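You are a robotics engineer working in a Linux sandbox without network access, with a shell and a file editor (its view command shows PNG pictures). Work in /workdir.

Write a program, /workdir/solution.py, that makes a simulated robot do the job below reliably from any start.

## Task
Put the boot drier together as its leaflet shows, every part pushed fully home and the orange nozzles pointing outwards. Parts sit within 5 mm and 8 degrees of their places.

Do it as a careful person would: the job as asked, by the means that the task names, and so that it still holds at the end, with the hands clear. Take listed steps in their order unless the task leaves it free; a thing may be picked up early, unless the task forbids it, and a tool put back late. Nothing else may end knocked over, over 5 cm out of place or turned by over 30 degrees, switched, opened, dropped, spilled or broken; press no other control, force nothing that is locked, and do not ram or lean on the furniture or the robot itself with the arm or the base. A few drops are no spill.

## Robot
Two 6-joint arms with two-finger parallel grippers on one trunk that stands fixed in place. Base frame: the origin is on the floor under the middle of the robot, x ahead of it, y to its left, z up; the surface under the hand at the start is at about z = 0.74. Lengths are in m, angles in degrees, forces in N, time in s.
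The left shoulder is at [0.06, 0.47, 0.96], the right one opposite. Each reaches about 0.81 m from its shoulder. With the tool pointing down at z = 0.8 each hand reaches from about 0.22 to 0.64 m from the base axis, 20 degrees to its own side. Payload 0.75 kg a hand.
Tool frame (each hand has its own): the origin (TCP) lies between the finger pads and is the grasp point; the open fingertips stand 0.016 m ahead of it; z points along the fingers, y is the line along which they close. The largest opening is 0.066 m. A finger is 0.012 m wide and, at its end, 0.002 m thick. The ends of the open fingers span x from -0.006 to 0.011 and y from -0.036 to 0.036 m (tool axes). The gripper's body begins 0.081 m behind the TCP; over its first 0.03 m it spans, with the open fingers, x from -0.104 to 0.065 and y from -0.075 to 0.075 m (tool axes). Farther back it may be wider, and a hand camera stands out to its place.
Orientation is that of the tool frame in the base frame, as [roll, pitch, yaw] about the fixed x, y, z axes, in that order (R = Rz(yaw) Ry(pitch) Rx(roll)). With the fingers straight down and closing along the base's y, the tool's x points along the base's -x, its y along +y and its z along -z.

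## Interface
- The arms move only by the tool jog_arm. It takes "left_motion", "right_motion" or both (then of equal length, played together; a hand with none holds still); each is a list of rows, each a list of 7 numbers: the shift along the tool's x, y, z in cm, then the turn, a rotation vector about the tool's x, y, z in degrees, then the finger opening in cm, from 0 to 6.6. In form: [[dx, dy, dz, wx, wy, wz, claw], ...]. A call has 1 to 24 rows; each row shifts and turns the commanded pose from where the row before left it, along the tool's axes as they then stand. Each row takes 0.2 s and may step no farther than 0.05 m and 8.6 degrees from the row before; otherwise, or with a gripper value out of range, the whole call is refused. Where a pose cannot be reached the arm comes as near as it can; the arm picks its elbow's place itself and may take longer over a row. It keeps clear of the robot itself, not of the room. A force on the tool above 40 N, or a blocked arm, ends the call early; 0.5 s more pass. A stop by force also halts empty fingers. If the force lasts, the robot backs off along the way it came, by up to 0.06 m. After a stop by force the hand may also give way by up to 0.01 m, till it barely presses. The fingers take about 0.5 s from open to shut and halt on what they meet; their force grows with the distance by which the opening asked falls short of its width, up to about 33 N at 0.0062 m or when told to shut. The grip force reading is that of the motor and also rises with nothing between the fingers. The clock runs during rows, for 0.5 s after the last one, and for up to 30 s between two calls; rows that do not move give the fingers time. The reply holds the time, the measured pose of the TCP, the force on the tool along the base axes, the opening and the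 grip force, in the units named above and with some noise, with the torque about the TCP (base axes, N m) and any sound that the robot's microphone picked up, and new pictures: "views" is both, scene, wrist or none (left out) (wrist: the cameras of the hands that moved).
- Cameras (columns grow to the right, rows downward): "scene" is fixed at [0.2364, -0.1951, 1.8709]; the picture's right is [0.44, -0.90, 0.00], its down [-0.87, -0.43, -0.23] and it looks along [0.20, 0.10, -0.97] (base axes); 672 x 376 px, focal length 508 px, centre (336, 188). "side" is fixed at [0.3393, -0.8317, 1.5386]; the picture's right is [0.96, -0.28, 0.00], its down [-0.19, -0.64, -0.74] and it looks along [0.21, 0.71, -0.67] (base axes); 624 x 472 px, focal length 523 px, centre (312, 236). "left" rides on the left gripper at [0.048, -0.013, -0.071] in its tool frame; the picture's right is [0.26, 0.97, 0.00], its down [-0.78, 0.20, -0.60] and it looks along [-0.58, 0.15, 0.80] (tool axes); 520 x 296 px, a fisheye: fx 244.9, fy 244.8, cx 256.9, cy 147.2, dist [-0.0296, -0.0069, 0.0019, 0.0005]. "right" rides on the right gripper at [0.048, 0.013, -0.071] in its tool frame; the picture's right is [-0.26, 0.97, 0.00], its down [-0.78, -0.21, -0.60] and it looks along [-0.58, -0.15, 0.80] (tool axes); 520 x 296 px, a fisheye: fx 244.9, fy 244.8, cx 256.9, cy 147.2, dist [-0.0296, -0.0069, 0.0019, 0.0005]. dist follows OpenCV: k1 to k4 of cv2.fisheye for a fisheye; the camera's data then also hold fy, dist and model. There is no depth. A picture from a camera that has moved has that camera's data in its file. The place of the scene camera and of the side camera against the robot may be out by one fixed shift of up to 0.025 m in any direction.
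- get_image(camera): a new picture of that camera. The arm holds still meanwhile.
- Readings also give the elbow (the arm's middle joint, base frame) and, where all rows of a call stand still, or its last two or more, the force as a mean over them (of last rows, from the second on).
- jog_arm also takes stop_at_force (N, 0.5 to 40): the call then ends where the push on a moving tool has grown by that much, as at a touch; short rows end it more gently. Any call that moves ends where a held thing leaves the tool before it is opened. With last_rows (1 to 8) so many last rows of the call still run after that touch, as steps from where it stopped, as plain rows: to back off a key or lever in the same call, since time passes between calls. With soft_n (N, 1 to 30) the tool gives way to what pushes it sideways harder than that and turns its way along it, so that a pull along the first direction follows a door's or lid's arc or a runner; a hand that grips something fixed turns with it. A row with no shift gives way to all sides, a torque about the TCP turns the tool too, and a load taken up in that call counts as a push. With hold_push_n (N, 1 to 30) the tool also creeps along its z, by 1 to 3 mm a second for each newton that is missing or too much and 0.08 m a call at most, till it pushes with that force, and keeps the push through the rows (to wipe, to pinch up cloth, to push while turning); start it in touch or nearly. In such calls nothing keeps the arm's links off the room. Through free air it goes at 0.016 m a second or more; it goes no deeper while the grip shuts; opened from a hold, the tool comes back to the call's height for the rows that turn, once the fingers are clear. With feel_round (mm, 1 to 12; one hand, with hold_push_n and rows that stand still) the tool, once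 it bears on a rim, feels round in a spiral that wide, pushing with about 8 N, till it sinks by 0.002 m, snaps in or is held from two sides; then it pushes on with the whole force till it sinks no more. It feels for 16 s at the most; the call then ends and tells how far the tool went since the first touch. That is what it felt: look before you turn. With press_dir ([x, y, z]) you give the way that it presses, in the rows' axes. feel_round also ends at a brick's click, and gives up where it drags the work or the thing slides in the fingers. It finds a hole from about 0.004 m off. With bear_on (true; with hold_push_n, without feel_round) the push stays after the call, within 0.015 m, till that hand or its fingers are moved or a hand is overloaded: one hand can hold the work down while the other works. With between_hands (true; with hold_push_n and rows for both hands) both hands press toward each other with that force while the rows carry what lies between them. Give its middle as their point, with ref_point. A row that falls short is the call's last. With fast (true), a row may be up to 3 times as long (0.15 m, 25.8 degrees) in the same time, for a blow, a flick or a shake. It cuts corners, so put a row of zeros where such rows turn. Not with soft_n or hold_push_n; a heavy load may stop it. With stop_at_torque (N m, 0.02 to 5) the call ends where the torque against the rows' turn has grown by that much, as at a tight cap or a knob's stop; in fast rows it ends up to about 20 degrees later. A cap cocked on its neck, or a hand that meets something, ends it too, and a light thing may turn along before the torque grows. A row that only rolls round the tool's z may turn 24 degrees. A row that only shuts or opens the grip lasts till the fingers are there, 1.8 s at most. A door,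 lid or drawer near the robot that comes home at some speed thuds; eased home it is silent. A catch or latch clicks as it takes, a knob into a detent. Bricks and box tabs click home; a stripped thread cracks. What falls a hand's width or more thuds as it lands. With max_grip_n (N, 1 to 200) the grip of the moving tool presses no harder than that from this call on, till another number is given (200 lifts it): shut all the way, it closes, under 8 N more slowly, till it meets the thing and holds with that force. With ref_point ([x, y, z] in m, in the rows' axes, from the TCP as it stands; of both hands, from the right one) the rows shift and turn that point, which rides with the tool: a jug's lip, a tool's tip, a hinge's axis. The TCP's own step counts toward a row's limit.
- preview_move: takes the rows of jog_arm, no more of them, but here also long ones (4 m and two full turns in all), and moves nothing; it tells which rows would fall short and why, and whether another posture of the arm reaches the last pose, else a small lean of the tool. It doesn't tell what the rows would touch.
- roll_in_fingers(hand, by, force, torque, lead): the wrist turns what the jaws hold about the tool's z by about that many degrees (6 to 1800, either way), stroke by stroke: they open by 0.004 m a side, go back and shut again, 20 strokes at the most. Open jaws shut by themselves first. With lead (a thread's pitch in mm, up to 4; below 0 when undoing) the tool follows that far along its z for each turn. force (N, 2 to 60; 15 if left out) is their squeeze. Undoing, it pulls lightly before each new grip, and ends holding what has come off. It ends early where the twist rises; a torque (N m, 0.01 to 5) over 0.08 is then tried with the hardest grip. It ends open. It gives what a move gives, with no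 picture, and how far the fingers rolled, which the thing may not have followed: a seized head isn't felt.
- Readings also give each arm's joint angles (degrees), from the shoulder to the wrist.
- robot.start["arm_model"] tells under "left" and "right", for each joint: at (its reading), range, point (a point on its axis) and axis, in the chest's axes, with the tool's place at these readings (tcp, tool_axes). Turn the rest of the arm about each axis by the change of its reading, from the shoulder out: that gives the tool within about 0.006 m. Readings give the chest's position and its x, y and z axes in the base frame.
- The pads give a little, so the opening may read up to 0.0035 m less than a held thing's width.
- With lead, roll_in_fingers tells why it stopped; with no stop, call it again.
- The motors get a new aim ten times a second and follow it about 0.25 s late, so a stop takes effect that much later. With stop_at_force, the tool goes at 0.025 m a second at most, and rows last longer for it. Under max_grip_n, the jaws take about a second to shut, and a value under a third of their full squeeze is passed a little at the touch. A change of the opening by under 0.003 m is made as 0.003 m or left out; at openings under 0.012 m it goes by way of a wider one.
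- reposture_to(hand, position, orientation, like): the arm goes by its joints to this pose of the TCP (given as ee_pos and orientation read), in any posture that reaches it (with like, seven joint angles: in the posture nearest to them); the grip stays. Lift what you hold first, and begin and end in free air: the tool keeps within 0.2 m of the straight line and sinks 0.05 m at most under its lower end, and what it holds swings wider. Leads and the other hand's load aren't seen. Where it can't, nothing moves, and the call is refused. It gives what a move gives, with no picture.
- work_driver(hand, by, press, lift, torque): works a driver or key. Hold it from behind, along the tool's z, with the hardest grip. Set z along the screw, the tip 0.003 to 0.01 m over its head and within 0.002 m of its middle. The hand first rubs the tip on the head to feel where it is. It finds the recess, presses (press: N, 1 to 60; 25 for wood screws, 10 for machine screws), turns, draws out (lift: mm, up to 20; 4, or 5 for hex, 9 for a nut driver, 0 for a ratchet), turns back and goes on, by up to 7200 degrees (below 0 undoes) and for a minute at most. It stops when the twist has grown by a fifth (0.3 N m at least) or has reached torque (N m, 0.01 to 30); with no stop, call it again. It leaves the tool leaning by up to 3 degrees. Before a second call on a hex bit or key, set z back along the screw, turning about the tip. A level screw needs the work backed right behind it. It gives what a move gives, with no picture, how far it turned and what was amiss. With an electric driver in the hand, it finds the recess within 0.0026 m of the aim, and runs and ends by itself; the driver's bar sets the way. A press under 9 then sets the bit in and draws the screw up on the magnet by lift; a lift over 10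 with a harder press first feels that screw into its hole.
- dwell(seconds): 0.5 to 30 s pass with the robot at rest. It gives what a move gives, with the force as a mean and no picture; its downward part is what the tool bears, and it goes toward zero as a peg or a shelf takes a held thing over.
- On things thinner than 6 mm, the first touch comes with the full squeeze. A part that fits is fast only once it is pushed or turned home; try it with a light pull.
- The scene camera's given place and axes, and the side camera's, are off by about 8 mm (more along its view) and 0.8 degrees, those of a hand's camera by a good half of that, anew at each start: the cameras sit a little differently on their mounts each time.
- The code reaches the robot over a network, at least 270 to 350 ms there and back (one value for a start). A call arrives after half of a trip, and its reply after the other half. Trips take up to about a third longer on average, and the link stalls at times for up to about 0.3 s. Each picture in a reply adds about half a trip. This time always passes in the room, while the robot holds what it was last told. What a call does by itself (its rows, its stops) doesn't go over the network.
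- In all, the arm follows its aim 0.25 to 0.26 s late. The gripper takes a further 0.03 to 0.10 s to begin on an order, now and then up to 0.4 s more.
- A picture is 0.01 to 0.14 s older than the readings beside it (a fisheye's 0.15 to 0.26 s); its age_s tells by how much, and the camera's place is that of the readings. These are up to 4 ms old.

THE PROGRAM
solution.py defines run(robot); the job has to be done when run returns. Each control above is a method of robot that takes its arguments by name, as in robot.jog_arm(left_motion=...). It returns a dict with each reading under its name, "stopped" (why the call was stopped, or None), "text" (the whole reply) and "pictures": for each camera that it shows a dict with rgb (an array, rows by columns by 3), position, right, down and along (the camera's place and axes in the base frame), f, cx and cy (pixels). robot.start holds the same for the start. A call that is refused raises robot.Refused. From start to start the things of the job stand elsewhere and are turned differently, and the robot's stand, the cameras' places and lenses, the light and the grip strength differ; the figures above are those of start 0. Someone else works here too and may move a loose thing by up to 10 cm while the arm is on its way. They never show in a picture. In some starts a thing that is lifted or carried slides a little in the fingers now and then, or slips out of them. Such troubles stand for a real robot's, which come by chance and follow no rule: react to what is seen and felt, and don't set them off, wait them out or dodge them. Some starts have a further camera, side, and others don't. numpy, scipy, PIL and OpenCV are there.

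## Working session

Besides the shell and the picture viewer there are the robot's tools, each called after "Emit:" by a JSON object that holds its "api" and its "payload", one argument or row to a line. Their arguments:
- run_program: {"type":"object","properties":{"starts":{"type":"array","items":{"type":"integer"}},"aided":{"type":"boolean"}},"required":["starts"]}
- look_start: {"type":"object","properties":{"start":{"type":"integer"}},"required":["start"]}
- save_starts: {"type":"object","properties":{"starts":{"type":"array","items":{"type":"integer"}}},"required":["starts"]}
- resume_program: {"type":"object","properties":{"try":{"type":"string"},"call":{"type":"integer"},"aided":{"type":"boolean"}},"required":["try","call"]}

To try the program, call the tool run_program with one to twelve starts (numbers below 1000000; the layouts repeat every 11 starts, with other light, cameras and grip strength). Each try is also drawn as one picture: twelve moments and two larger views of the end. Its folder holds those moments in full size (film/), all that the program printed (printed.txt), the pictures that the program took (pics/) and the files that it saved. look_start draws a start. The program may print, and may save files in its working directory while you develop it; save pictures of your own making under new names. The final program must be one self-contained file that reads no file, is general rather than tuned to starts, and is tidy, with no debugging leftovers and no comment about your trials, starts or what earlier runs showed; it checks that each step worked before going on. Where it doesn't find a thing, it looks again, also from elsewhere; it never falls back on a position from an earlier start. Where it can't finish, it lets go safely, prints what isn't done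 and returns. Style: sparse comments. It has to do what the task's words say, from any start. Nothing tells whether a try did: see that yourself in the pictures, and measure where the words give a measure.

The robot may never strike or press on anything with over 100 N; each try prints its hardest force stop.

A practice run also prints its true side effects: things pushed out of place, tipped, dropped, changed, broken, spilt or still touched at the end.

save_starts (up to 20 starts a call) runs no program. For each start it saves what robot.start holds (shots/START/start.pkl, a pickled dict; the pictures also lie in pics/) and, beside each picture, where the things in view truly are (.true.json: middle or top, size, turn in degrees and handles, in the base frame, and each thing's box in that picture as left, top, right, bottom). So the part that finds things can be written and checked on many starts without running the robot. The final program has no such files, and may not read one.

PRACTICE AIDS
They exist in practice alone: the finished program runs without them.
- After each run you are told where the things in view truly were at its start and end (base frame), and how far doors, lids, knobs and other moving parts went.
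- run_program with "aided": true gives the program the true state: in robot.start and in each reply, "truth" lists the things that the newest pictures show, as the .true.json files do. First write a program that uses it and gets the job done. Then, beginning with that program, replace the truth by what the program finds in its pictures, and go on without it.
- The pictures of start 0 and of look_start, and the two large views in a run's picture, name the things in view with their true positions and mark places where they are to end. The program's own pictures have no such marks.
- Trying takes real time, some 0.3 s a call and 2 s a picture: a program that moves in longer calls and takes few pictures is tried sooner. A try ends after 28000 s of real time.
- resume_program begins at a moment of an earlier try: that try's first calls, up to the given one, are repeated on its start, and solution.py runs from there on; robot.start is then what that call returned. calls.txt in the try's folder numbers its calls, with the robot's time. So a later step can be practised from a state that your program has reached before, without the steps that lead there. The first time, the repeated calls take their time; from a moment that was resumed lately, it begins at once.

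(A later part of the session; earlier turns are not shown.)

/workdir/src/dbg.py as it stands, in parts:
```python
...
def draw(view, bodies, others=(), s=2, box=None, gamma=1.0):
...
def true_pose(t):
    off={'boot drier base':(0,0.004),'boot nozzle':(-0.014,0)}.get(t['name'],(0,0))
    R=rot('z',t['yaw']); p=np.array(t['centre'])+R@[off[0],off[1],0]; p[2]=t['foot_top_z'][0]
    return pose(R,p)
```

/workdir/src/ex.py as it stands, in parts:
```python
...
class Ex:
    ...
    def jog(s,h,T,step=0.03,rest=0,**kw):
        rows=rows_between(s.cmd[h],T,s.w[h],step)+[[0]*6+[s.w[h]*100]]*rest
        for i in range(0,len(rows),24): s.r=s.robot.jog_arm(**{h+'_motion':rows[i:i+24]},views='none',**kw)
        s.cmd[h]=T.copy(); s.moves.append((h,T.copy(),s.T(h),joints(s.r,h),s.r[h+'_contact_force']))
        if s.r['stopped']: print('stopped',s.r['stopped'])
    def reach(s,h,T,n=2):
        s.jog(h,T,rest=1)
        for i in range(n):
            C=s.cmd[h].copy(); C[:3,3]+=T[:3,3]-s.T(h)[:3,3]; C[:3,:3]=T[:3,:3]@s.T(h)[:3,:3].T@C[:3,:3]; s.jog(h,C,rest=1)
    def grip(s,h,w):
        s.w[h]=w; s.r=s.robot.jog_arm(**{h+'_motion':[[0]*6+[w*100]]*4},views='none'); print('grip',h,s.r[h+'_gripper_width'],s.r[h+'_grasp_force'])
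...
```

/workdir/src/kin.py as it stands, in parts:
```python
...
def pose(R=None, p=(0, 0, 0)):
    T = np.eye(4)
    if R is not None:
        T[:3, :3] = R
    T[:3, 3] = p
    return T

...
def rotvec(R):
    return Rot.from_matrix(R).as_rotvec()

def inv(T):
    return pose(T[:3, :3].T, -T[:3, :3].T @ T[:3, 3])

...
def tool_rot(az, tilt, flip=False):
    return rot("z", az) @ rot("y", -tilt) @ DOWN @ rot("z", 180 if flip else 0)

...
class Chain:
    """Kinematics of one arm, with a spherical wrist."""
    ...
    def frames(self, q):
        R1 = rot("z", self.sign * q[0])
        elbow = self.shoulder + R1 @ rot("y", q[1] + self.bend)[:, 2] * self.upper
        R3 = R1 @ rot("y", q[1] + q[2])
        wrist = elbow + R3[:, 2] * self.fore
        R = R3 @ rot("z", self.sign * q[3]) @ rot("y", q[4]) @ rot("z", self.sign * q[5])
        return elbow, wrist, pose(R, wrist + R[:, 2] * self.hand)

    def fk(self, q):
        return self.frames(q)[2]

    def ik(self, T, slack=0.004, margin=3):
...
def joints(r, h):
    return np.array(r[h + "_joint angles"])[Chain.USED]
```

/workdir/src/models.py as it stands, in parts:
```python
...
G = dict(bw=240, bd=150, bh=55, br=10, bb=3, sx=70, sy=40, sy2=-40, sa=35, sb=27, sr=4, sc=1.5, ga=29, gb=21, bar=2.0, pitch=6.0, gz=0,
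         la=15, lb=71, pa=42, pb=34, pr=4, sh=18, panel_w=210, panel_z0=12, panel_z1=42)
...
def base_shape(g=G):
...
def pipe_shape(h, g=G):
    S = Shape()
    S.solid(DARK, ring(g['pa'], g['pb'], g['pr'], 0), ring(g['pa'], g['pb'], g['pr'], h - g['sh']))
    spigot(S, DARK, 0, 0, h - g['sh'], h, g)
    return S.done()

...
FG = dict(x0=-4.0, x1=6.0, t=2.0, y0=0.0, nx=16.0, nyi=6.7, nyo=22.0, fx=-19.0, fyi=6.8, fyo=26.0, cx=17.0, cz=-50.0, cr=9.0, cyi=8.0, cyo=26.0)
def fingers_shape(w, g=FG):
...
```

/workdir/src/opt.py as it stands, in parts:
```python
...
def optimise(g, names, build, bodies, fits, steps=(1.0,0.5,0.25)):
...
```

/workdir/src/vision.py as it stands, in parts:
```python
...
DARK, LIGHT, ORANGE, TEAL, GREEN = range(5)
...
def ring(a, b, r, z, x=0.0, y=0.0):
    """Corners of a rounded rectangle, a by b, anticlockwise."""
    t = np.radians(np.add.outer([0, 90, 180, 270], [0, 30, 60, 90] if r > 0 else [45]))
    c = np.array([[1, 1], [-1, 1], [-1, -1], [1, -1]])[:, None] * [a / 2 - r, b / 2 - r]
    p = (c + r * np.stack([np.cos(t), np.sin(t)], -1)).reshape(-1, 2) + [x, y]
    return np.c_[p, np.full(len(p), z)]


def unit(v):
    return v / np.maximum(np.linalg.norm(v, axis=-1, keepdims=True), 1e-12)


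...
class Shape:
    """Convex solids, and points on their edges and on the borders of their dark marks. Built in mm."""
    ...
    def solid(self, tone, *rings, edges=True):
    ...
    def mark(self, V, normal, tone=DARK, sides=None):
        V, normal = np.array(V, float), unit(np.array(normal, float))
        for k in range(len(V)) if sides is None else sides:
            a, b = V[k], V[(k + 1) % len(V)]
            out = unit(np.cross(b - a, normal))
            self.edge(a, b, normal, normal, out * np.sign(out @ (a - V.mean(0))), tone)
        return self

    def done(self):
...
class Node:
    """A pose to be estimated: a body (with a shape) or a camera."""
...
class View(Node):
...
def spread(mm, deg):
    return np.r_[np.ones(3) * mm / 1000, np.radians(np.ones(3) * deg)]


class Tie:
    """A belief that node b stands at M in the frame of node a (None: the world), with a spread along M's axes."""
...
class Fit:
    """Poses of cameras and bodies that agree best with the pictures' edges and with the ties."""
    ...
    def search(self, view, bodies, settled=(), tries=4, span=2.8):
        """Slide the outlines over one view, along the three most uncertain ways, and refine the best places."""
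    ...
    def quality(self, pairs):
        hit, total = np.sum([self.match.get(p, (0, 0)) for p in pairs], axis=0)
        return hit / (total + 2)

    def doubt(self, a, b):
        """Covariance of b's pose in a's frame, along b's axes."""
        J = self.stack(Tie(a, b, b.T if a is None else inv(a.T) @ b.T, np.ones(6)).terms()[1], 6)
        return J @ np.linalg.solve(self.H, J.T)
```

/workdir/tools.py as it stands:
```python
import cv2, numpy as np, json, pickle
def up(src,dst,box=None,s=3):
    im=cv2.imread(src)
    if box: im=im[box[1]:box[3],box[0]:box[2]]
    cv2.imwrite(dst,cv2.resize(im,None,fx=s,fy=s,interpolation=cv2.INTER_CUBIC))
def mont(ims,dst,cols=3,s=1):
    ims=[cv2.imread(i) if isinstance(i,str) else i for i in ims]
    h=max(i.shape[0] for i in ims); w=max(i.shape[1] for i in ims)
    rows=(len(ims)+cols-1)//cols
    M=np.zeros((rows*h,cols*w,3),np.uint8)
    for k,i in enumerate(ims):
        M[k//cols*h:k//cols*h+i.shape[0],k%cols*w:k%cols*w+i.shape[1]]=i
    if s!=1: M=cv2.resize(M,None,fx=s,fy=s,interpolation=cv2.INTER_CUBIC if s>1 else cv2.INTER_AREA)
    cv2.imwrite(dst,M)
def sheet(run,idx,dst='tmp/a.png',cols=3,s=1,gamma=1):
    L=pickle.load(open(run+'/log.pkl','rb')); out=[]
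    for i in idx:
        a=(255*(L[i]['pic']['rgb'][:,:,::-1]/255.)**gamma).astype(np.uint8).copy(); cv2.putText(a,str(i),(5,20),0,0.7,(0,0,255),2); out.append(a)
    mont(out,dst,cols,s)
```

View /workdir/tmp/a.png

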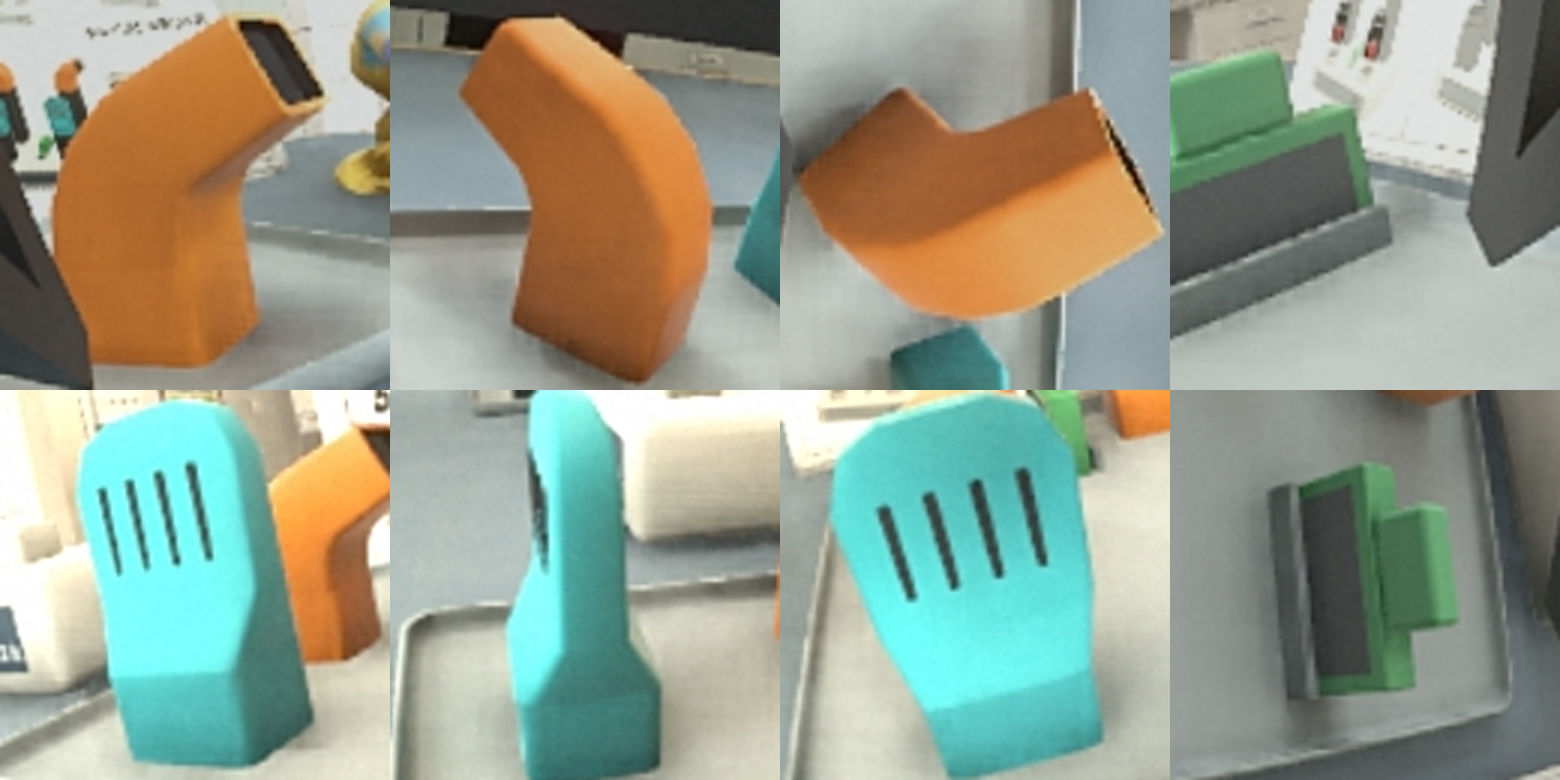

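```bash
cd /workdir; cat >> src/models.py <<'EOF'

FG.update(x0=-3.1, x1=6.9, t=2.25, y0=0.0, nx=18.6, nyi=24.7, nyo=26.0, fx=-27.7, fyi=6.8, fyo=33.5, cx=17.4, cz=-49.8, cr=9.0, cyi=8.0, cyo=26.0)
G.update(bh=55, br=8, bb=4, sx=70, sy=40, sy2=-40, ga=29, gb=21, bar=2.6, pitch=6.0, gz=-1.5, la=14.5, lb=70.4, panel_w=201, panel_z0=12, panel_z1=41.5)
PG = dict(r=4, z1=24, z2=40, w2=52, t2=18, z3=72, w3=54, t3=16, z4=82, w4=46, t4=14, w5=28, t5=10, sp=9, sw=2.2, sz0=45, sz1=69)
def paddle_shape(g=PG):
    S = Shape()
    R = [ring(42, 34, g['r'], 0), ring(42, 34, g['r'], g['z1'])] + [ring(g[f'w{k}'], g[f't{k}'], g['r'], g[f'z{k}']) for k in (2, 3, 4)] + [ring(g['w5'], g['t5'], 3, 88)]
    S.solid(TEAL, *R[:2]).solid(TEAL, *R[1:3]).solid(TEAL, *R[2:])
    for s in (-1, 1):
        for k in range(4):
            x = (k - 1.5) * g['sp']; y = s * (max(g['t2'], g['t3']) / 2)
            S.mark([[x + a * g['sw'] / 2, y, z] for a, z in ((-1, g['sz0']), (1, g['sz0']), (1, g['sz1']), (-1, g['sz1']))], (0, s, 0), sides=(1, 3))
    return S.done()

NG = dict(r=4, z1=24, ox2=-17, oz2=42, ix2=22, iz2=30, w2=36, ox3=-3, oz3=58, ix3=25, iz3=36, w3=36, ox4=15, oz4=69, ix4=35, iz4=44, w4=34, ox5=35, oz5=77, ix5=49, iz5=54, w5=30, rim=2.5)
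def section(o, i, w, r):
    o, i = np.array(o, float), np.array(i, float); p = ring(np.linalg.norm(i - o), w, r, 0)
    q = (o + i) / 2 + p[:, :1] * unit(i - o)
    return np.c_[q[:, 0], p[:, 1], q[:, 1]]
def nozzle_shape(g=NG):
    S = Shape()
    R = [ring(42, 34, g['r'], 0), ring(42, 34, g['r'], g['z1'])] + [section((g[f'ox{k}'], g[f'oz{k}']), (g[f'ix{k}'], g[f'iz{k}']), g[f'w{k}'], g['r']) for k in (2, 3, 4, 5)]
    for a, b in zip(R, R[1:]): S.solid(ORANGE, a, b)
    o, i = np.array([g['ox5'], g['oz5']]), np.array([g['ix5'], g['iz5']]); d = unit(i - o)
    S.mark(section(o + d * g['rim'], i - d * g['rim'], g['w5'] - 2 * g['rim'], 0), (-d[1], 0, d[0]))
    return S.done()

HG = dict(t=13.5, w=69.5, h=44, tt=12, tw=34, r=1.5, fw=60, fz0=5, fz1=39, rail=10)
def filter_shape(g=HG):
    S = Shape(2.5)
    S.solid(GREEN, ring(g['t'], g['w'], g['r'], 0), ring(g['t'], g['w'], g['r'], g['h']))
    S.solid(GREEN, ring(g['tt'], g['tw'], g['r'], g['h']), ring(g['tt'], g['tw'], g['r'], 60))
    for s in (-1, 1):
        n = len(S.rows)
        S.mark([[s * g['t'] / 2, a * g['fw'] / 2, z] for a, z in ((-1, g['fz0']), (1, g['fz0']), (1, g['fz1']), (-1, g['fz1']))], (s, 0, 0), GREEN)
        for row in S.rows[n:]: row[12:15] = [-v for v in row[12:15]]
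    return S.done()
def rails_shape(g=HG):
    S = Shape()
    for s in (-1, 1): S.solid(DARK, ring(4, 74, 0, 0, s * 10), ring(4, 74, 0, g['rail'], s * 10), edges=False)
    return S.done()
EOF
cat > tmp/t5.py <<'EOF'
import sys,pickle,time; sys.path[:0]=['/workdir/src','/workdir']
from models import *; from dbg import *; from tools import mont; from opt import *
what=sys.argv[1]
run,idx,name,g,build,keys={
'paddle':('004_start3',[0,1,2,3,4,5],'glove paddle',PG,paddle_shape,list(PG)),
'nozzle':('005_start6',range(13,21),'boot nozzle',NG,nozzle_shape,list(NG)),
'filter':('005_start6',range(21,25),'charcoal filter',HG,filter_shape,list(HG)[:-1]),
'pipe':('004_start3',[11,13,14,15,16,18,19],' pipe',G,None,['pr','sh','sa','sb','sr','sc','ga','gb','bar','gz','pa','pb'])}[what]
L=pickle.load(open(f'runs/{run}/log.pkl','rb')); F=fingers_shape(66)
TT={}
for k in idx:
    for t in L[k]['truth']: TT[t['name'],tuple(t['centre'])]=t
ts=[t for t in TT.values() if t['name'].endswith(name)]
B=lambda g:[build(g)]*len(ts) if build else [pipe_shape(round(t['size'][2]*1000),g) for t in ts]
bodies=[Node(true_pose(t),s) for t,s in zip(ts,B(g))]
SH={'glove paddle':paddle_shape(),'boot nozzle':nozzle_shape(),'charcoal filter':filter_shape(),'boot drier base':base_shape()}
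others=[Node(true_pose(t),SH[t['name']]) for t in TT.values() if t['name'] in SH and t not in ts]
rails=[Node(true_pose(t),rails_shape()) for t in TT.values() if t['name']=='charcoal filter']
fits=[]
for k in idx:
    v=View(L[k]['pic']); fin=Node(L[k]['T'],F); v.screens=[fin]
    Fit([Tie(None,fin,fin.T,spread(4.5,.3))],[(v,fin)]).search(v,[fin]); X=inv(v.T)@fin.T
    use=bodies+([o for o in others if o.shape is not SH['boot drier base']] if what=='filter' else [])
    f=Fit([Tie(None,v,v.T,spread(6,2.5)),Tie(v,fin,X,spread(.1,.1))]+[Tie(None,b,b.T,spread([.4,.4,.01][0]*np.array([1,1,.01]),[.01,.01,.3])) for b in []],[(v,b) for b in use],others+rails)
    f.search(v,use); fits.append(f); print(k,round(f.quality(f.pairs),2),end='; ')
g=optimise(g,keys,B,bodies,fits,(2,1))
for f in fits: f.search(f.pairs[0][0],[p[1] for p in f.pairs])
g=optimise(g,keys,B,bodies,fits,(2,1,0.5,0.5,0.25))
mont([draw(f.pairs[0][0],[p[1] for p in f.pairs],others+rails,s=3,gamma=0.7,box=(190,75,330,240)) for f in fits[:8]],f'tmp/{what}.png',4)
EOF
export OMP_NUM_THREADS=1 OPENBLAS_NUM_THREADS=1; (python3 tmp/t5.py nozzle | (head -1; tail -1) > tmp/n.txt &  python3 tmp/t5.py paddle | tail -1;  python3 tmp/t5.py filter | tail -1; python3 tmp/t5.py pipe | tail -1; wait); cat tmp/n.txt; python3 -c "
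from tools import *
a=[cv2.imread(f'tmp/{w}.png') for w in ('nozzle','paddle','filter','pipe')]
cv2.imwrite('tmp/a.png',np.vstack([a[0][:495],a[1][:495],a[2][:495]]))"
```

```text
0.25 0.9193 {'r': 5, 'z1': 23, 'z2': 41, 'w2': 53.5, 't2': 16, 'z3': 71, 'w3': 54.25, 't3': 15, 'z4': 82, 'w4': 45.5, 't4': 13.5, 'w5': 23, 't5': 8.5, 'sp': 10, 'sw': 2.2, 'sz0': 69, 'sz1': 69}
0.25 0.7334 {'t': 14.0, 'w': 69.5, 'h': 40.0, 'tt': 11.5, 'tw': 35, 'r': 1.0, 'fw': 58, 'fz0': 8, 'fz1': 42.75}
0.25 0.889 {'pr': 5.0, 'sh': 19.5, 'sa': 34, 'sb': 26.0, 'sr': 2, 'sc': 4.0, 'ga': 29, 'gb': 21, 'bar': 2.45, 'gz': -1.25, 'pa': 41.5, 'pb': 33.75}
13 0.68; 14 0.59; 15 0.71; 16 0.73; 17 0.72; 18 0.69; 19 0.71; 20 0.74; 2 0.8384 {'r': 6, 'z1': 24, 'ox2': -17, 'oz2': 42, 'ix2': 20, 'iz2': 30, 'w2': 34, 'ox3': -5, 'oz3': 58, 'ix3': 23, 'iz3': 38, 'w3': 36, 'ox4': 13, 'oz4': 69, 'ix4': 33, 'iz4': 44, 'w4': 34, 'ox5': 39, 'oz5': 79, 'ix5': 49, 'iz5': 54, 'w5': 32, 'rim': 2.5}
0.25 0.9174 {'r': 4.5, 'z1': 23.0, 'ox2': -17, 'oz2': 43, 'ix2': 20.5, 'iz2': 30, 'w2': 34, 'ox3': -5, 'oz3': 58, 'ix3': 24, 'iz3': 39.5, 'w3': 36, 'ox4': 12.5, 'oz4': 69, 'ix4': 30.0, 'iz4': 44, 'w4': 35, 'ox5': 38.5, 'oz5': 78, 'ix5': 49, 'iz5': 54, 'w5': 31.5, 'rim': 2.5}
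```

View /workdir/tmp/a.png

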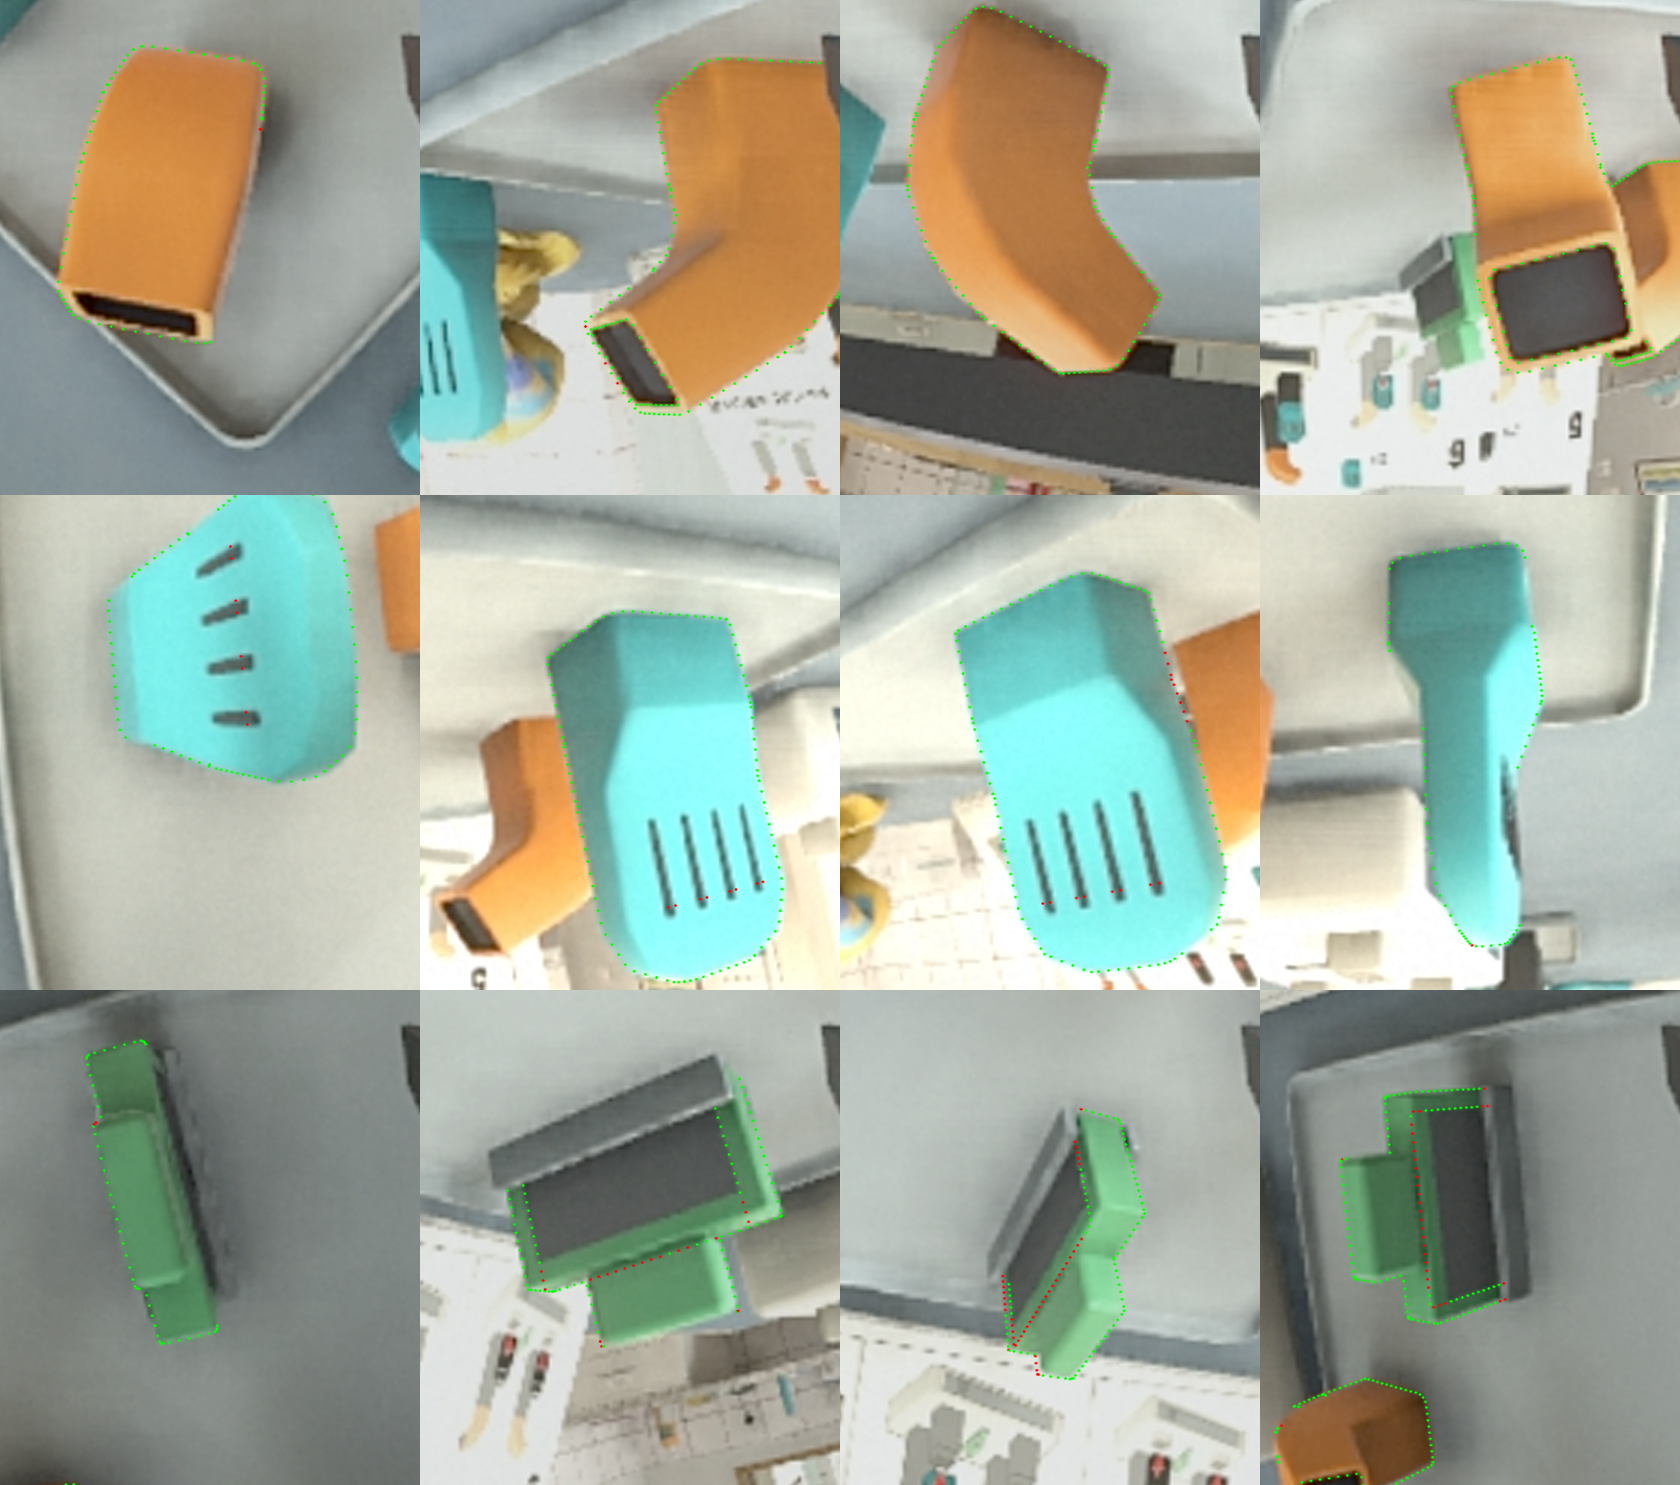

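```bash
cd /workdir; cat >> src/models.py <<'EOF'
PG.update({'r': 5, 'z1': 23, 'z2': 41, 'w2': 53.5, 't2': 16, 'z3': 71, 'w3': 54.2, 't3': 15.5, 'z4': 82, 'w4': 45.5, 't4': 13.5, 'w5': 23, 't5': 8.5, 'sp': 10, 'sw': 2.6, 'sz0': 46, 'sz1': 70})
NG.update({'r': 4.5, 'z1': 23.0, 'ox2': -17, 'oz2': 43, 'ix2': 20.5, 'iz2': 30, 'w2': 34, 'ox3': -5, 'oz3': 58, 'ix3': 24, 'iz3': 39.5, 'w3': 36, 'ox4': 12.5, 'oz4': 69, 'ix4': 30.0, 'iz4': 44, 'w4': 35, 'ox5': 38.5, 'oz5': 77.5, 'ix5': 49, 'iz5': 54, 'w5': 31.5, 'rim': 2.5})
HG.update({'t': 14.0, 'w': 69.5, 'h': 40.0, 'tt': 11.5, 'tw': 35.5, 'r': 1.0, 'fw': 58, 'fz0': 6, 'fz1': 35.5, 'rail': 12})
G.update(pr=5, sh=19.5, sa=34.5, sb=26.5, sr=3, sc=2, gz=-1.4, bar=2.5)
EOF
cat > tmp/t6.py <<'EOF'
import sys,pickle,time; sys.path[:0]=['/workdir/src','/workdir']
from models import *; from dbg import *; from tools import mont
from scipy.optimize import least_squares
np.set_printoptions(suppress=True,linewidth=200)
SH={'glove paddle':paddle_shape(),'boot nozzle':nozzle_shape(),'charcoal filter':filter_shape(),'boot drier base':base_shape(),'long pipe':pipe_shape(158),'short pipe':pipe_shape(88)}
F=fingers_shape(66); out={}
for run,st,idx in (('004_start3',3,range(27)),('005_start6',6,[0,1,*range(13,27)])):
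    L=pickle.load(open(f'runs/{run}/log.pkl','rb')); S=pickle.load(open(f'shots/{st}/start.pkl','rb'))
    TT={(t['name'],tuple(t['centre'])):t for f in ('scene','side') for t in __import__('json').load(open(f'shots/{st}/pics/000_{f}.true.json'))['things']}
    bodies=[Node(true_pose(t),SH[t['name']]) for t in TT.values() if t['name'] in SH]
    for h in ('left','right'):
        ks=[k for k in idx if L[k]['h']==h]; Xs=[]; rows=[]
        for k in ks:
            v=View(L[k]['pic']); fin=Node(L[k]['T'],F)
            Fit([Tie(None,fin,fin.T,spread(4.5,.3))],[(v,fin)]).search(v,[fin]); Xs.append(inv(v.T)@fin.T)
        X=pose(Rot.from_matrix([x[:3,:3] for x in Xs]).mean().as_matrix(),np.median([x[:3,3] for x in Xs],0))
        for k in ks:
            v=View(L[k]['pic']); fin=Node(L[k]['T'],F); v.T=fin.T@inv(X); v.screens=[fin]
            f=Fit([Tie(None,fin,fin.T,spread(6,2.5)),Tie(fin,v,inv(X),spread(.1,.05))],[(v,b) for b in bodies])
            f.search(v,bodies); sd=np.sqrt(np.diag(f.doubt(None,fin)))
            if f.quality(f.pairs)>0.5: rows.append((L[k]['q'],L[k]['T'],fin.T.copy(),f.doubt(None,fin),L[k]['cmd'] if run[:3]=='004' else L[k]['cmd'][h]))
            print(run,h,k,round(f.quality(f.pairs),2),L[k]['q'].round(),((fin.T[:3,3]-L[k]['T'][:3,3])*1000).round(1),np.degrees(rotvec(fin.T[:3,:3]@L[k]['T'][:3,:3].T)).round(1),(sd[:3].max()*1000).round(1))
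        out[run,h]=(Chain(S,h),rows)
pickle.dump(out,open('tmp/kinerr.pkl','wb'))
EOF
export OMP_NUM_THREADS=1 OPENBLAS_NUM_THREADS=1; python3 tmp/t6.py | cut -c12-
```

```text
left 11 0.83 [ 14.  13. 120.  22.  11. 154.] [-1.6 -8.3 -0.1] [ 2.5 -2.  -3.8] 0.4
left 12 0.77 [ 44.  27. 127. -91.  39. 142.] [ -2.9 -15.5  -1.6] [ 1.5 -0.6 -4.7] 0.6
left 13 0.86 [ 30.  12. 124. -58.  17. 176.] [ -3.5 -12.7   0.1] [ 1.5 -1.4 -4.7] 0.4
left 14 0.78 [ 16.  16. 116.  14.  36.  10.] [-2.6 -2.6 -2.8] [ 2.5 -1.9 -3.9] 0.4
left 15 0.68 [  22.   16.  138. -161.   12.  177.] [ -7.5 -10.6  -2.9] [ 2.1  0.1 -4.7] 0.8
left 16 0.87 [  23.   37.   62.  -27.   74. -116.] [ 2.5 -5.5  4.6] [ 3.3 -1.7 -2.6] 0.2
left 17 0.92 [ 40.  51.  54. -33.  83. 104.] [ 0.5 -8.6  3.1] [ 2.2 -1.9 -2.6] 0.3
left 18 0.77 [ 18.  11. 118.   0.  24.   0.] [-1.6 -5.7 -1.7] [ 2.6 -2.1 -3.8] 0.3
left 19 0.9 [ 44.  39.  85. -71.  83. -59.] [  1.  -14.7   6.1] [ 2.2 -1.9 -3.8] 0.4
left 20 0.87 [  44.   54.   44.  -36.   75. -116.] [-1.3 -7.9  6. ] [ 2.  -2.9 -2.6] 0.4
left 21 0.59 [ 52.  31. 112. -85.  26. 115.] [ -6.4 -13.6   4.2] [ 1.4  2.9 -4.7] 0.9
left 22 0.65 [ 30.  26.  96.  -2.  40. -49.] [-1.3 -4.5 -0.8] [ 2.5 -2.5 -3.3] 0.3
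left 23 0.75 [46. 50. 48. -8. 79. 64.] [-2.6 -5.  -0.5] [ 1.5 -2.8 -2.1] 0.4
left 24 0.89 [  26.   55.   40.    2.   75. -122.] [ 0.1 -3.2 -1.2] [ 2.9 -2.6 -1.9] 0.3
left 25 0.91 [35. 55. 38. -1. 93. -1.] [-2.  -1.9 -1.5] [ 2.4 -2.4 -2. ] 0.3
left 26 0.91 [ 51.  57.  43. 139. -67.   6.] [-4.8 -6.   4.7] [ 2.5 -2.1 -1.8] 0.4
right 0 0.74 [ 38.  25. 106.  56.  20.  61.] [ 0.6 -1.7  4.2] [-0.5 -0.2 -4.5] 0.5
right 1 0.81 [  40.   26.  128.  163.   19. -169.] [-12.3  -9.   -7.2] [-1.1  3.4 -3.4] 0.4
right 2 0.78 [ 66.  54.  70. -49.  71. 116.] [-9.9  5.8 -5.9] [ 3.7 -0.4 -0.1] 0.6
right 3 0.62 [ 28.  31.  97.  31.  44. -90.] [ 1.2 -1.6  1.9] [ 0.4 -0.9 -4.4] 0.5
right 4 0.78 [ 52.  58.  42. -11.  86. 107.] [-5.3  7.6  0.1] [ 3.4 -1.5 -2.4] 0.4
right 5 0.78 [ 53.  29. 100. -22.  35.  62.] [-7.8  6.9  2.7] [ 3.6  0.3 -2.5] 0.4
right 6 0.91 [  49.   58.   48.  -13.   19. -166.] [-5.4  4.1  8.8] [ 4.6  0.6 -1.7] 0.4
right 7 0.81 [ 59.  56.  58. -27.  20. 101.] [-9.9  6.9  4.6] [ 4.6  1.4 -1.2] 0.4
right 8 0.82 [  44.   58.   41.   -5.   42. -108.] [-2.6  2.3  7.7] [ 3.2 -0.2 -2.8] 0.4
right 9 0.84 [49. 48. 69. 85. 12. 34.] [ 0.8 -5.7  1. ] [ 0.9  2.2 -4.5] 0.4
right 10 0.85 [54. 53. 60. 11. 16. 83.] [-3.7  3.5  7.7] [ 4.   1.  -2.7] 0.4
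left 0 0.8 [ 49.  18. 101.   0.  61.  49.] [-2.7  2.3 -2.2] [-0.7  1.4 -0.9] 1.4
left 25 0.89 [ 40.  37.  85. -41.  40.  74.] [-1.1  7.1 -4.5] [ 0.7  1.2 -0.3] 0.2
left 26 0.85 [ 40.  40.  85. -45.  37.  79.] [-1.1  7.3 -4.4] [ 0.9  1.2 -0.2] 0.2
right 1 0.9 [ 52.  15. 106.   0.  59.  52.] [-0.6 -5.   0.4] [ 0.7  3.  -4.1] 1.2
right 13 0.89 [ 27.  18. 114.  45.  19. 107.] [ 5.6 -6.8  0.7] [ 3.2  2.2 -3.9] 0.5
right 14 0.8 [ 61.  36. 107. -62.  52. 127.] [  2.9 -17.2  -2.9] [ 0.6  1.3 -5.2] 0.5
right 15 0.82 [  15.   60.   46.   26.   92. -161.] [ 5.1 -2.9  7.3] [ 2.6  1.9 -2.7] 0.3
right 16 0.77 [  31.   18.  138.  162.   14. -168.] [ 10.5 -10.5   1.9] [ 2.3  0.7 -5.2] 0.3
right 17 0.89 [ 55.  42.  81. -40.  88.  -2.] [ -2.1 -11.9  -2.3] [ 0.9  1.7 -4.2] 0.3
right 18 0.83 [ 32.  23. 101. -10.  52. -62.] [-0.2 -6.3 -1. ] [ 1.7  2.3 -4.4] 0.4
right 19 0.81 [ 26.  57.  42.   1. 108. -82.] [ 1.1 -3.8  2.8] [ 2.1  1.9 -2.7] 0.5
right 20 0.87 [  40.   11.  134. -125.    6.  173.] [  9.9 -12.1   0.6] [ 1.5  0.8 -5.1] 0.4
right 21 0.9 [  34.   58.   42.  -28.   58. -139.] [ 3.5 -9.3 -2.3] [ 2.3  2.  -3.1] 0.9
right 22 0.58 [ 12.  55.  62.  41.  56. -88.] [ 6.  -5.7  7.4] [ 2.9  1.7 -3.1] 0.4
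right 23 0.6 [ 26.  44.  64.   3.  63. -14.] [ 0.7 -3.7  2.1] [ 1.6  2.4 -3.3] 0.9
right 24 0.67 [ 12.  44.  75.  57.  31. 149.] [ 7.7 -7.4  7.3] [ 3.1  1.7 -2.7] 1.1
```

```bash
cd /workdir; cat > tmp/t7.py <<'EOF'
import sys,pickle,time; sys.path[:0]=['/workdir/src','/workdir']
from kin import *
from scipy.optimize import least_squares
np.set_printoptions(suppress=True,linewidth=200)
out=pickle.load(open('tmp/kinerr.pkl','rb'))
def grav(ch,q):
    e=1e-3; tau=[]
    def U(q):
        el,w,T=ch.frames(q); return 9.81*(0.8*(ch.shoulder[2]+el[2])/2+0.8*(el[2]+w[2])/2+0.9*(w[2]+0.08*T[2,2]-0.01*T[2,0]))
    return np.array([(U(q+np.eye(6)[j]*e)-U(q))/np.radians(e) for j in range(6)])
for key,(ch,rows) in out.items():
    if len(rows)<6: continue
    for mode in ('off','off+sag','off+sag+base','off+sag+play'):
        def res(x):
            r=[]
            for q,T,Tt,C,cmd in rows:
                t=grav(ch,q)
                d=x[:6]+(x[6:12]*t if 'sag' in mode else 0)+(x[12:18]*np.tanh(t/0.05) if 'play' in mode else 0)
                P=ch.fk(q+d)@inv(ch.fk(q))@T
                if 'base' in mode: P=pose(Rot.from_rotvec(np.radians(x[15:18])).as_matrix(),ch.shoulder+x[12:15]/300)@pose(None,-ch.shoulder)@P
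                r+=[*(P[:3,3]-Tt[:3,3])*1000/1.0,*np.degrees(rotvec(P[:3,:3]@Tt[:3,:3].T))/0.3]
            return np.r_[r,x/5]
        s=least_squares(res,np.zeros(18),loss='soft_l1'); R=s.fun[:-18].reshape(-1,6)*[1,1,1,.3,.3,.3]
        print(key,mode,s.x.round(1),np.median(np.abs(R),0).round(2))
ch=out['005_start6','right'][0]
M=pickle.load(open('runs/005_start6/moves.pkl','rb')); prev=None; D=[]
for h,cmd,T,q,f in M:
    if h!='right': continue
    s=ch.ik(cmd,0,-1); a=ch.ik(T,0,-1)
    if not s or not a: continue
    qc=min(s,key=lambda a:np.abs(a-q).sum()); qa=min(a,key=lambda a:np.abs(a-q).sum())
    if prev is not None and abs(q[4])>15: D.append(np.r_[qc-qa,np.sign(qa-prev),grav(ch,qa)])
    prev=qa
D=np.array(D)
for j in range(6):
    A=np.c_[np.ones(len(D)),D[:,6+j],D[:,12+j]]; c=np.linalg.lstsq(A,D[:,j],rcond=1e-3)[0]; print(j,c.round(2),np.std(D[:,j]-A@c).round(2),np.abs(D[:,12+j]).max().round(1))
EOF
python3 tmp/t7.py
```

```text
('004_start3', 'left') off [ 1.5  0.1  0.2 -3.4 -0.7 -0.2  0.   0.   0.   0.   0.   0.   0.   0.   0.   0.   0.   0. ] [0.61 0.57 0.77 0.21 0.35 0.14]
('004_start3', 'left') off+sag [ 1.5  0.2  0.3 -3.7 -0.8 -0.1 -0.   0.  -0.  -0.9  0.9  0.4  0.   0.   0.   0.   0.   0. ] [0.61 0.71 0.59 0.22 0.39 0.13]
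('004_start3', 'left') off+sag+base [ 0.6 -0.6  0.2 -3.4 -0.7 -0.5  0.   0.   0.1 -0.2  0.5  0.5 -0.8 -0.4 -0.7  0.4  0.5 -0.6] [0.6  0.41 0.28 0.2  0.19 0.09]
('004_start3', 'left') off+sag+play [ 1.5  0.1  0.  -3.6 -0.8 -0.1  0.   0.  -0.1 -0.5 -0.1 -0.2 -0.  -0.1 -0.  -0.1  0.3  0.1] [0.59 0.63 0.66 0.22 0.32 0.07]
('004_start3', 'right') off [ 0.5 -1.   1.7  0.6 -3.1  3.5  0.   0.   0.   0.   0.   0.   0.   0.   0.   0.   0.   0. ] [0.45 1.47 0.66 0.4  0.33 0.29]
('004_start3', 'right') off+sag [ 0.5 -1.3  1.7  0.6 -3.1  3.5  0.  -0.  -0.  -1.8  0.3 -2.   0.   0.   0.   0.   0.   0. ] [0.42 1.27 0.76 0.26 0.36 0.31]
('004_start3', 'right') off+sag+base [-0.1 -0.7  0.7  0.7 -2.6  3.  -0.  -0.   0.4  0.5  0.2 -1.3 -3.1 -0.4  1.5 -1.2  1.  -0.1] [0.49 0.76 0.63 0.25 0.15 0.15]
('004_start3', 'right') off+sag+play [ 0.5 -0.6  0.8  0.6 -3.   3.5  0.  -0.  -0.  -0.5 -0.3 -0.7 -0.   0.6 -0.8 -0.3  0.2 -0.2] [0.53 1.18 0.62 0.34 0.42 0.33]
('005_start6', 'right') off [-1.6 -0.1 -0.   3.2  0.9  0.7  0.   0.   0.   0.   0.   0.   0.   0.   0.   0.   0.   0. ] [0.87 2.04 0.87 0.17 0.22 0.06]
('005_start6', 'right') off+sag [-1.6  0.3  0.8  3.2  1.2  0.8  0.   0.   0.3  0.7 -0.4  0.   0.   0.   0.   0.   0.   0. ] [0.67 1.29 0.41 0.19 0.22 0.09]
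('005_start6', 'right') off+sag+base [-0.6 -0.8  1.   3.3  1.1  1.2 -0.   0.   0.2  0.4 -0.1  0.   1.4 -0.5 -0.  -0.5  0.3 -0.6] [0.4  0.68 0.54 0.24 0.13 0.09]
('005_start6', 'right') off+sag+play [-1.6  0.1  0.5  3.1  1.1  0.8 -0.   0.   0.4  0.2  0.9 -0.4  0.  -0.1 -0.5  0.1 -0.3  0. ] [0.72 1.2  0.3  0.16 0.25 0.09]
0 [-0.03  0.18  0.  ] 0.19 0.0
1 [0.86 0.68 0.25] 0.71 9.9
2 [-2.86  0.19 -0.64] 0.74 4.2
3 [-0.04  0.1   0.86] 0.25 0.5
4 [-0.06 -0.09  2.32] 1.39 0.5
5 [0.07 0.36 0.41] 0.32 0.0
```

```bash
cd /workdir
cat > solution.py <<'EOF'
import sys; sys.path.insert(0,'/workdir/src')
from ex import *
def run(robot):
    s=Ex(robot); rng=np.random.default_rng(1); D=[]
    s.jog('right',pose(tool_rot(0,0),(0.3,-0.4,1.05)))
    h='left'; ch=s.ch[h]
    for R,p in [(tool_rot(0,5),(0.35,0.07,0.93)),(tool_rot(0,40),(0.33,-0.05,0.93)),(tool_rot(-80,30),(0.35,-0.05,1.0)),(tool_rot(0,10),(0.33,0.35,1.0))]:
        T=pose(R,p); q0=min(ch.ik(T),key=lambda a:np.abs(a-joints(s.r,h)).sum()); print(q0.round())
        s.jog(h,T,rest=1); q=q0.copy()
        for k in range(36):
            q=q0+0.7*(q-q0)+rng.normal(size=6)*[0.35,0.6,0.7,0.8,0.9,0.8]*rng.choice([0.3,1,1.5])
            s.jog(h,ch.fk(q),rest=int(k%2)); a=s.T(h); f=s.r[h+'_contact_force']; tq=s.r[h+'_ft_torque']
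            b=a
            if k%6==0:
                s.r=robot.dwell(seconds=1); b=s.T(h)
            D.append((q.copy(),a,b,joints(s.r,h),f,tq,k))
    pickle.dump((ch,D),open('id.pkl','wb'))
    # touch the table
    s.grip(h,0); s.reach(h,pose(tool_rot(0,0),(0.33,0.2,0.79)))
    def sh(tag): print(tag,s.r['time_s'],s.r[h+'_ee_pos'],s.r[h+'_orientation'],s.r[h+'_contact_force'],s.r['stopped'],[l for l in s.r['text'].split('\n') if not l.startswith(('left_','right_','chest','time'))])
    sh('above')
    s.r=robot.jog_arm(left_motion=[[0,0,0.4,0,0,0,0]]*12,stop_at_force=6,views='none'); sh('touch')
    for k in range(2): s.r=robot.jog_arm(left_motion=[[0]*7]*2,views='none'); sh('zero')
    for k in range(5): s.r=robot.jog_arm(left_motion=[[0,0,0.4,0,0,0,0],[0]*7,[0]*7],views='none'); sh('+4')
    s.r=robot.jog_arm(left_motion=[[0,0,-2,0,0,0,0],[0]*7,[0]*7],views='none'); sh('-20')
    s.r=robot.jog_arm(left_motion=[[0]*7]*12,hold_push_n=20,views='none'); sh('hold')
    s.r=robot.jog_arm(left_motion=[[0]*7]*2,views='none'); sh('zero')
    s.r=robot.jog_arm(left_motion=[[0,0,-2,0,0,0,0]]*3,views='none'); sh('-60')
EOF
```

```text
(no output)
```

Emit:
{"api": "run_program", "payload": {
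  "starts": [0]
}}

```text
start 0: the program ran to its end; ended at 256 s after 189 calls; force stops 1, the hardest at 46 N; side effects: none; picture: runs/006_start0/film.png
truly, at the start (base frame, m): boot drier base middle [0.587, 0.042, 0.777], turned -83.0 degrees; long pipe middle [0.582, 0.335, 0.823], turned -89.0 degrees; short pipe middle [0.492, 0.334, 0.788], turned -89.0 degrees; boot nozzle middle [0.526, -0.228, 0.783], turned -84.0 degrees; glove paddle middle [0.442, -0.241, 0.788], turned -84.0 degrees; long pipe middle [0.583, 0.245, 0.823], turned -89.0 degrees; short pipe middle [0.493, 0.244, 0.788], turned -89.0 degrees; boot nozzle middle [0.537, -0.333, 0.783], turned -84.0 degrees; glove paddle middle [0.467, -0.325, 0.788], turned -45.0 degrees; charcoal filter middle [0.631, -0.273, 0.774], turned -84.0 degrees; nozzle tray middle [0.542, -0.283, 0.748], turned -84.0 degrees; pipe tray middle [0.538, 0.289, 0.746], turned -89.0 degrees
truly, at the end (base frame, m): boot drier base middle [0.587, 0.042, 0.777], turned -83.0 degrees; long pipe middle [0.582, 0.335, 0.823], turned -89.0 degrees; short pipe middle [0.492, 0.334, 0.788], turned -89.0 degrees; boot nozzle middle [0.526, -0.228, 0.783], turned -84.0 degrees; glove paddle middle [0.442, -0.241, 0.788], turned -84.0 degrees; long pipe middle [0.583, 0.245, 0.823], turned -89.0 degrees; short pipe middle [0.493, 0.244, 0.788], turned -89.0 degrees; boot nozzle middle [0.537, -0.333, 0.783], turned -84.0 degrees; glove paddle middle [0.467, -0.325, 0.788], turned -45.0 degrees; charcoal filter middle [0.631, -0.273, 0.774], turned -84.0 degrees; pipe tray middle [0.538, 0.289, 0.746], turned -89.0 degrees; nozzle tray middle [0.542, -0.283, 0.748], turned -84.0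 degrees; yellow t-shirt middle [0.583, -0.551, 0.772], its own corners (two of the hem, then the upper outer ends) [[0.504, -0.555, 0.741], [0.576, -0.547, 0.741], [0.632, -0.649, 0.741], [0.528, -0.474, 0.741]], the middle of its top edge [0.667, -0.573, 0.745], 21% lying open; teal towel middle [0.555, 0.592, 0.761], its own corners [[0.572, 0.6, 0.743], [0.666, 0.631, 0.754], [0.521, 0.617, 0.777], [0.407, 0.65, 0.743]], 24% lying open
left hand): the force on the tool changed by as much as was asked; the commanded pose now lies on the row's line, as far along as the tool got ["left joints allow a turn about the tool's z of: [220.0, -130.0]", "stopped in row 11 (left hand): the force on the tool changed by as much as was asked; the commanded pose now lies on the row's line, as far along as the tool got"]
zero 239.8 [0.3314, 0.1978, 0.7557] [-179.7, 0.2, 179.9] [-1.1, 2.0, 1.5] None ["left joints allow a turn about the tool's z of: [220.0, -130.0]"]
zero 241.0 [0.3314, 0.1978, 0.7557] [-179.7, 0.2, 179.9] [-1.1, 2.5, 1.2] None ["left joints allow a turn about the tool's z of: [220.0, -130.0]"]
+4 242.5 [0.3314, 0.1978, 0.7557] [-179.7, 0.2, 179.9] [-1.3, 3.2, 5.5] None ["left joints allow a turn about the tool's z of: [220.0, -130.0]"]
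+4 244.0 [0.3315, 0.1978, 0.7556] [-179.7, 0.2, 179.9] [-4.9, 7.2, 15.2] None ["left joints allow a turn about the tool's z of: [220.0, -130.0]"]
+4 245.4 [0.3316, 0.1978, 0.7555] [-179.7, 0.2, 179.9] [-7.6, 8.4, 25.2] None ["left joints allow a turn about the tool's z of: [220.0, -130.0]"]
+4 246.9 [0.3317, 0.1978, 0.7554] [-179.7, 0.3, 179.9] [-9.5, 12.0, 32.0] None ["left joints allow a turn about the tool's z of: [220.0, -130.0]"]
+4 248.1 [0.3318, 0.1957, 0.756] [-179.6, 0.5, 179.6] [1.3, -1.6, -0.7] stopped in row 2 (left hand): the force on the tool passed its limit at 46 N (the readings are from after the stop); the commanded pose is now the measured one ["left joints allow a turn about the tool's z of: [220.0, -130.0]", 'stops so far: 1, the hardest at 46 N', 'stopped in row 2 (left hand): the force on the tool passed its limit at 46 N (the readings are from after the stop); the commanded pose is now the measured one']
-20 249.5 [0.33, 0.1976, 0.7704] [179.9, 0.0, 179.6] [3.1, -3.8, -4.2] None ["left joints allow a turn about the tool's z of: [220.0, -130.0]", 'stops so far: 1, the hardest at 46 N']
hold 252.8 [0.333, 0.1951, 0.7558] [-179.3, 0.8, 179.6] [-5.0, 3.6, 18.5] None ["left joints allow a turn about the tool's z of: [220.0, -130.0]", 'stops so far: 1, the hardest at 46 N']
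zero 254.1 [0.333, 0.1951, 0.7558] [-179.3, 0.8, 179.6] [-4.0, 4.2, 18.0] None ["left joints allow a turn about the tool's z of: [220.0, -130.0]", 'stops so far: 1, the hardest at 46 N']
-60 255.7 [0.328, 0.1997, 0.801] [179.8, -0.2, 179.6] [1.5, -2.3, -3.6] None ["left joints allow a turn about the tool's z of: [220.0, -130.0]", 'stops so far: 1, the hardest at 46 N']
```

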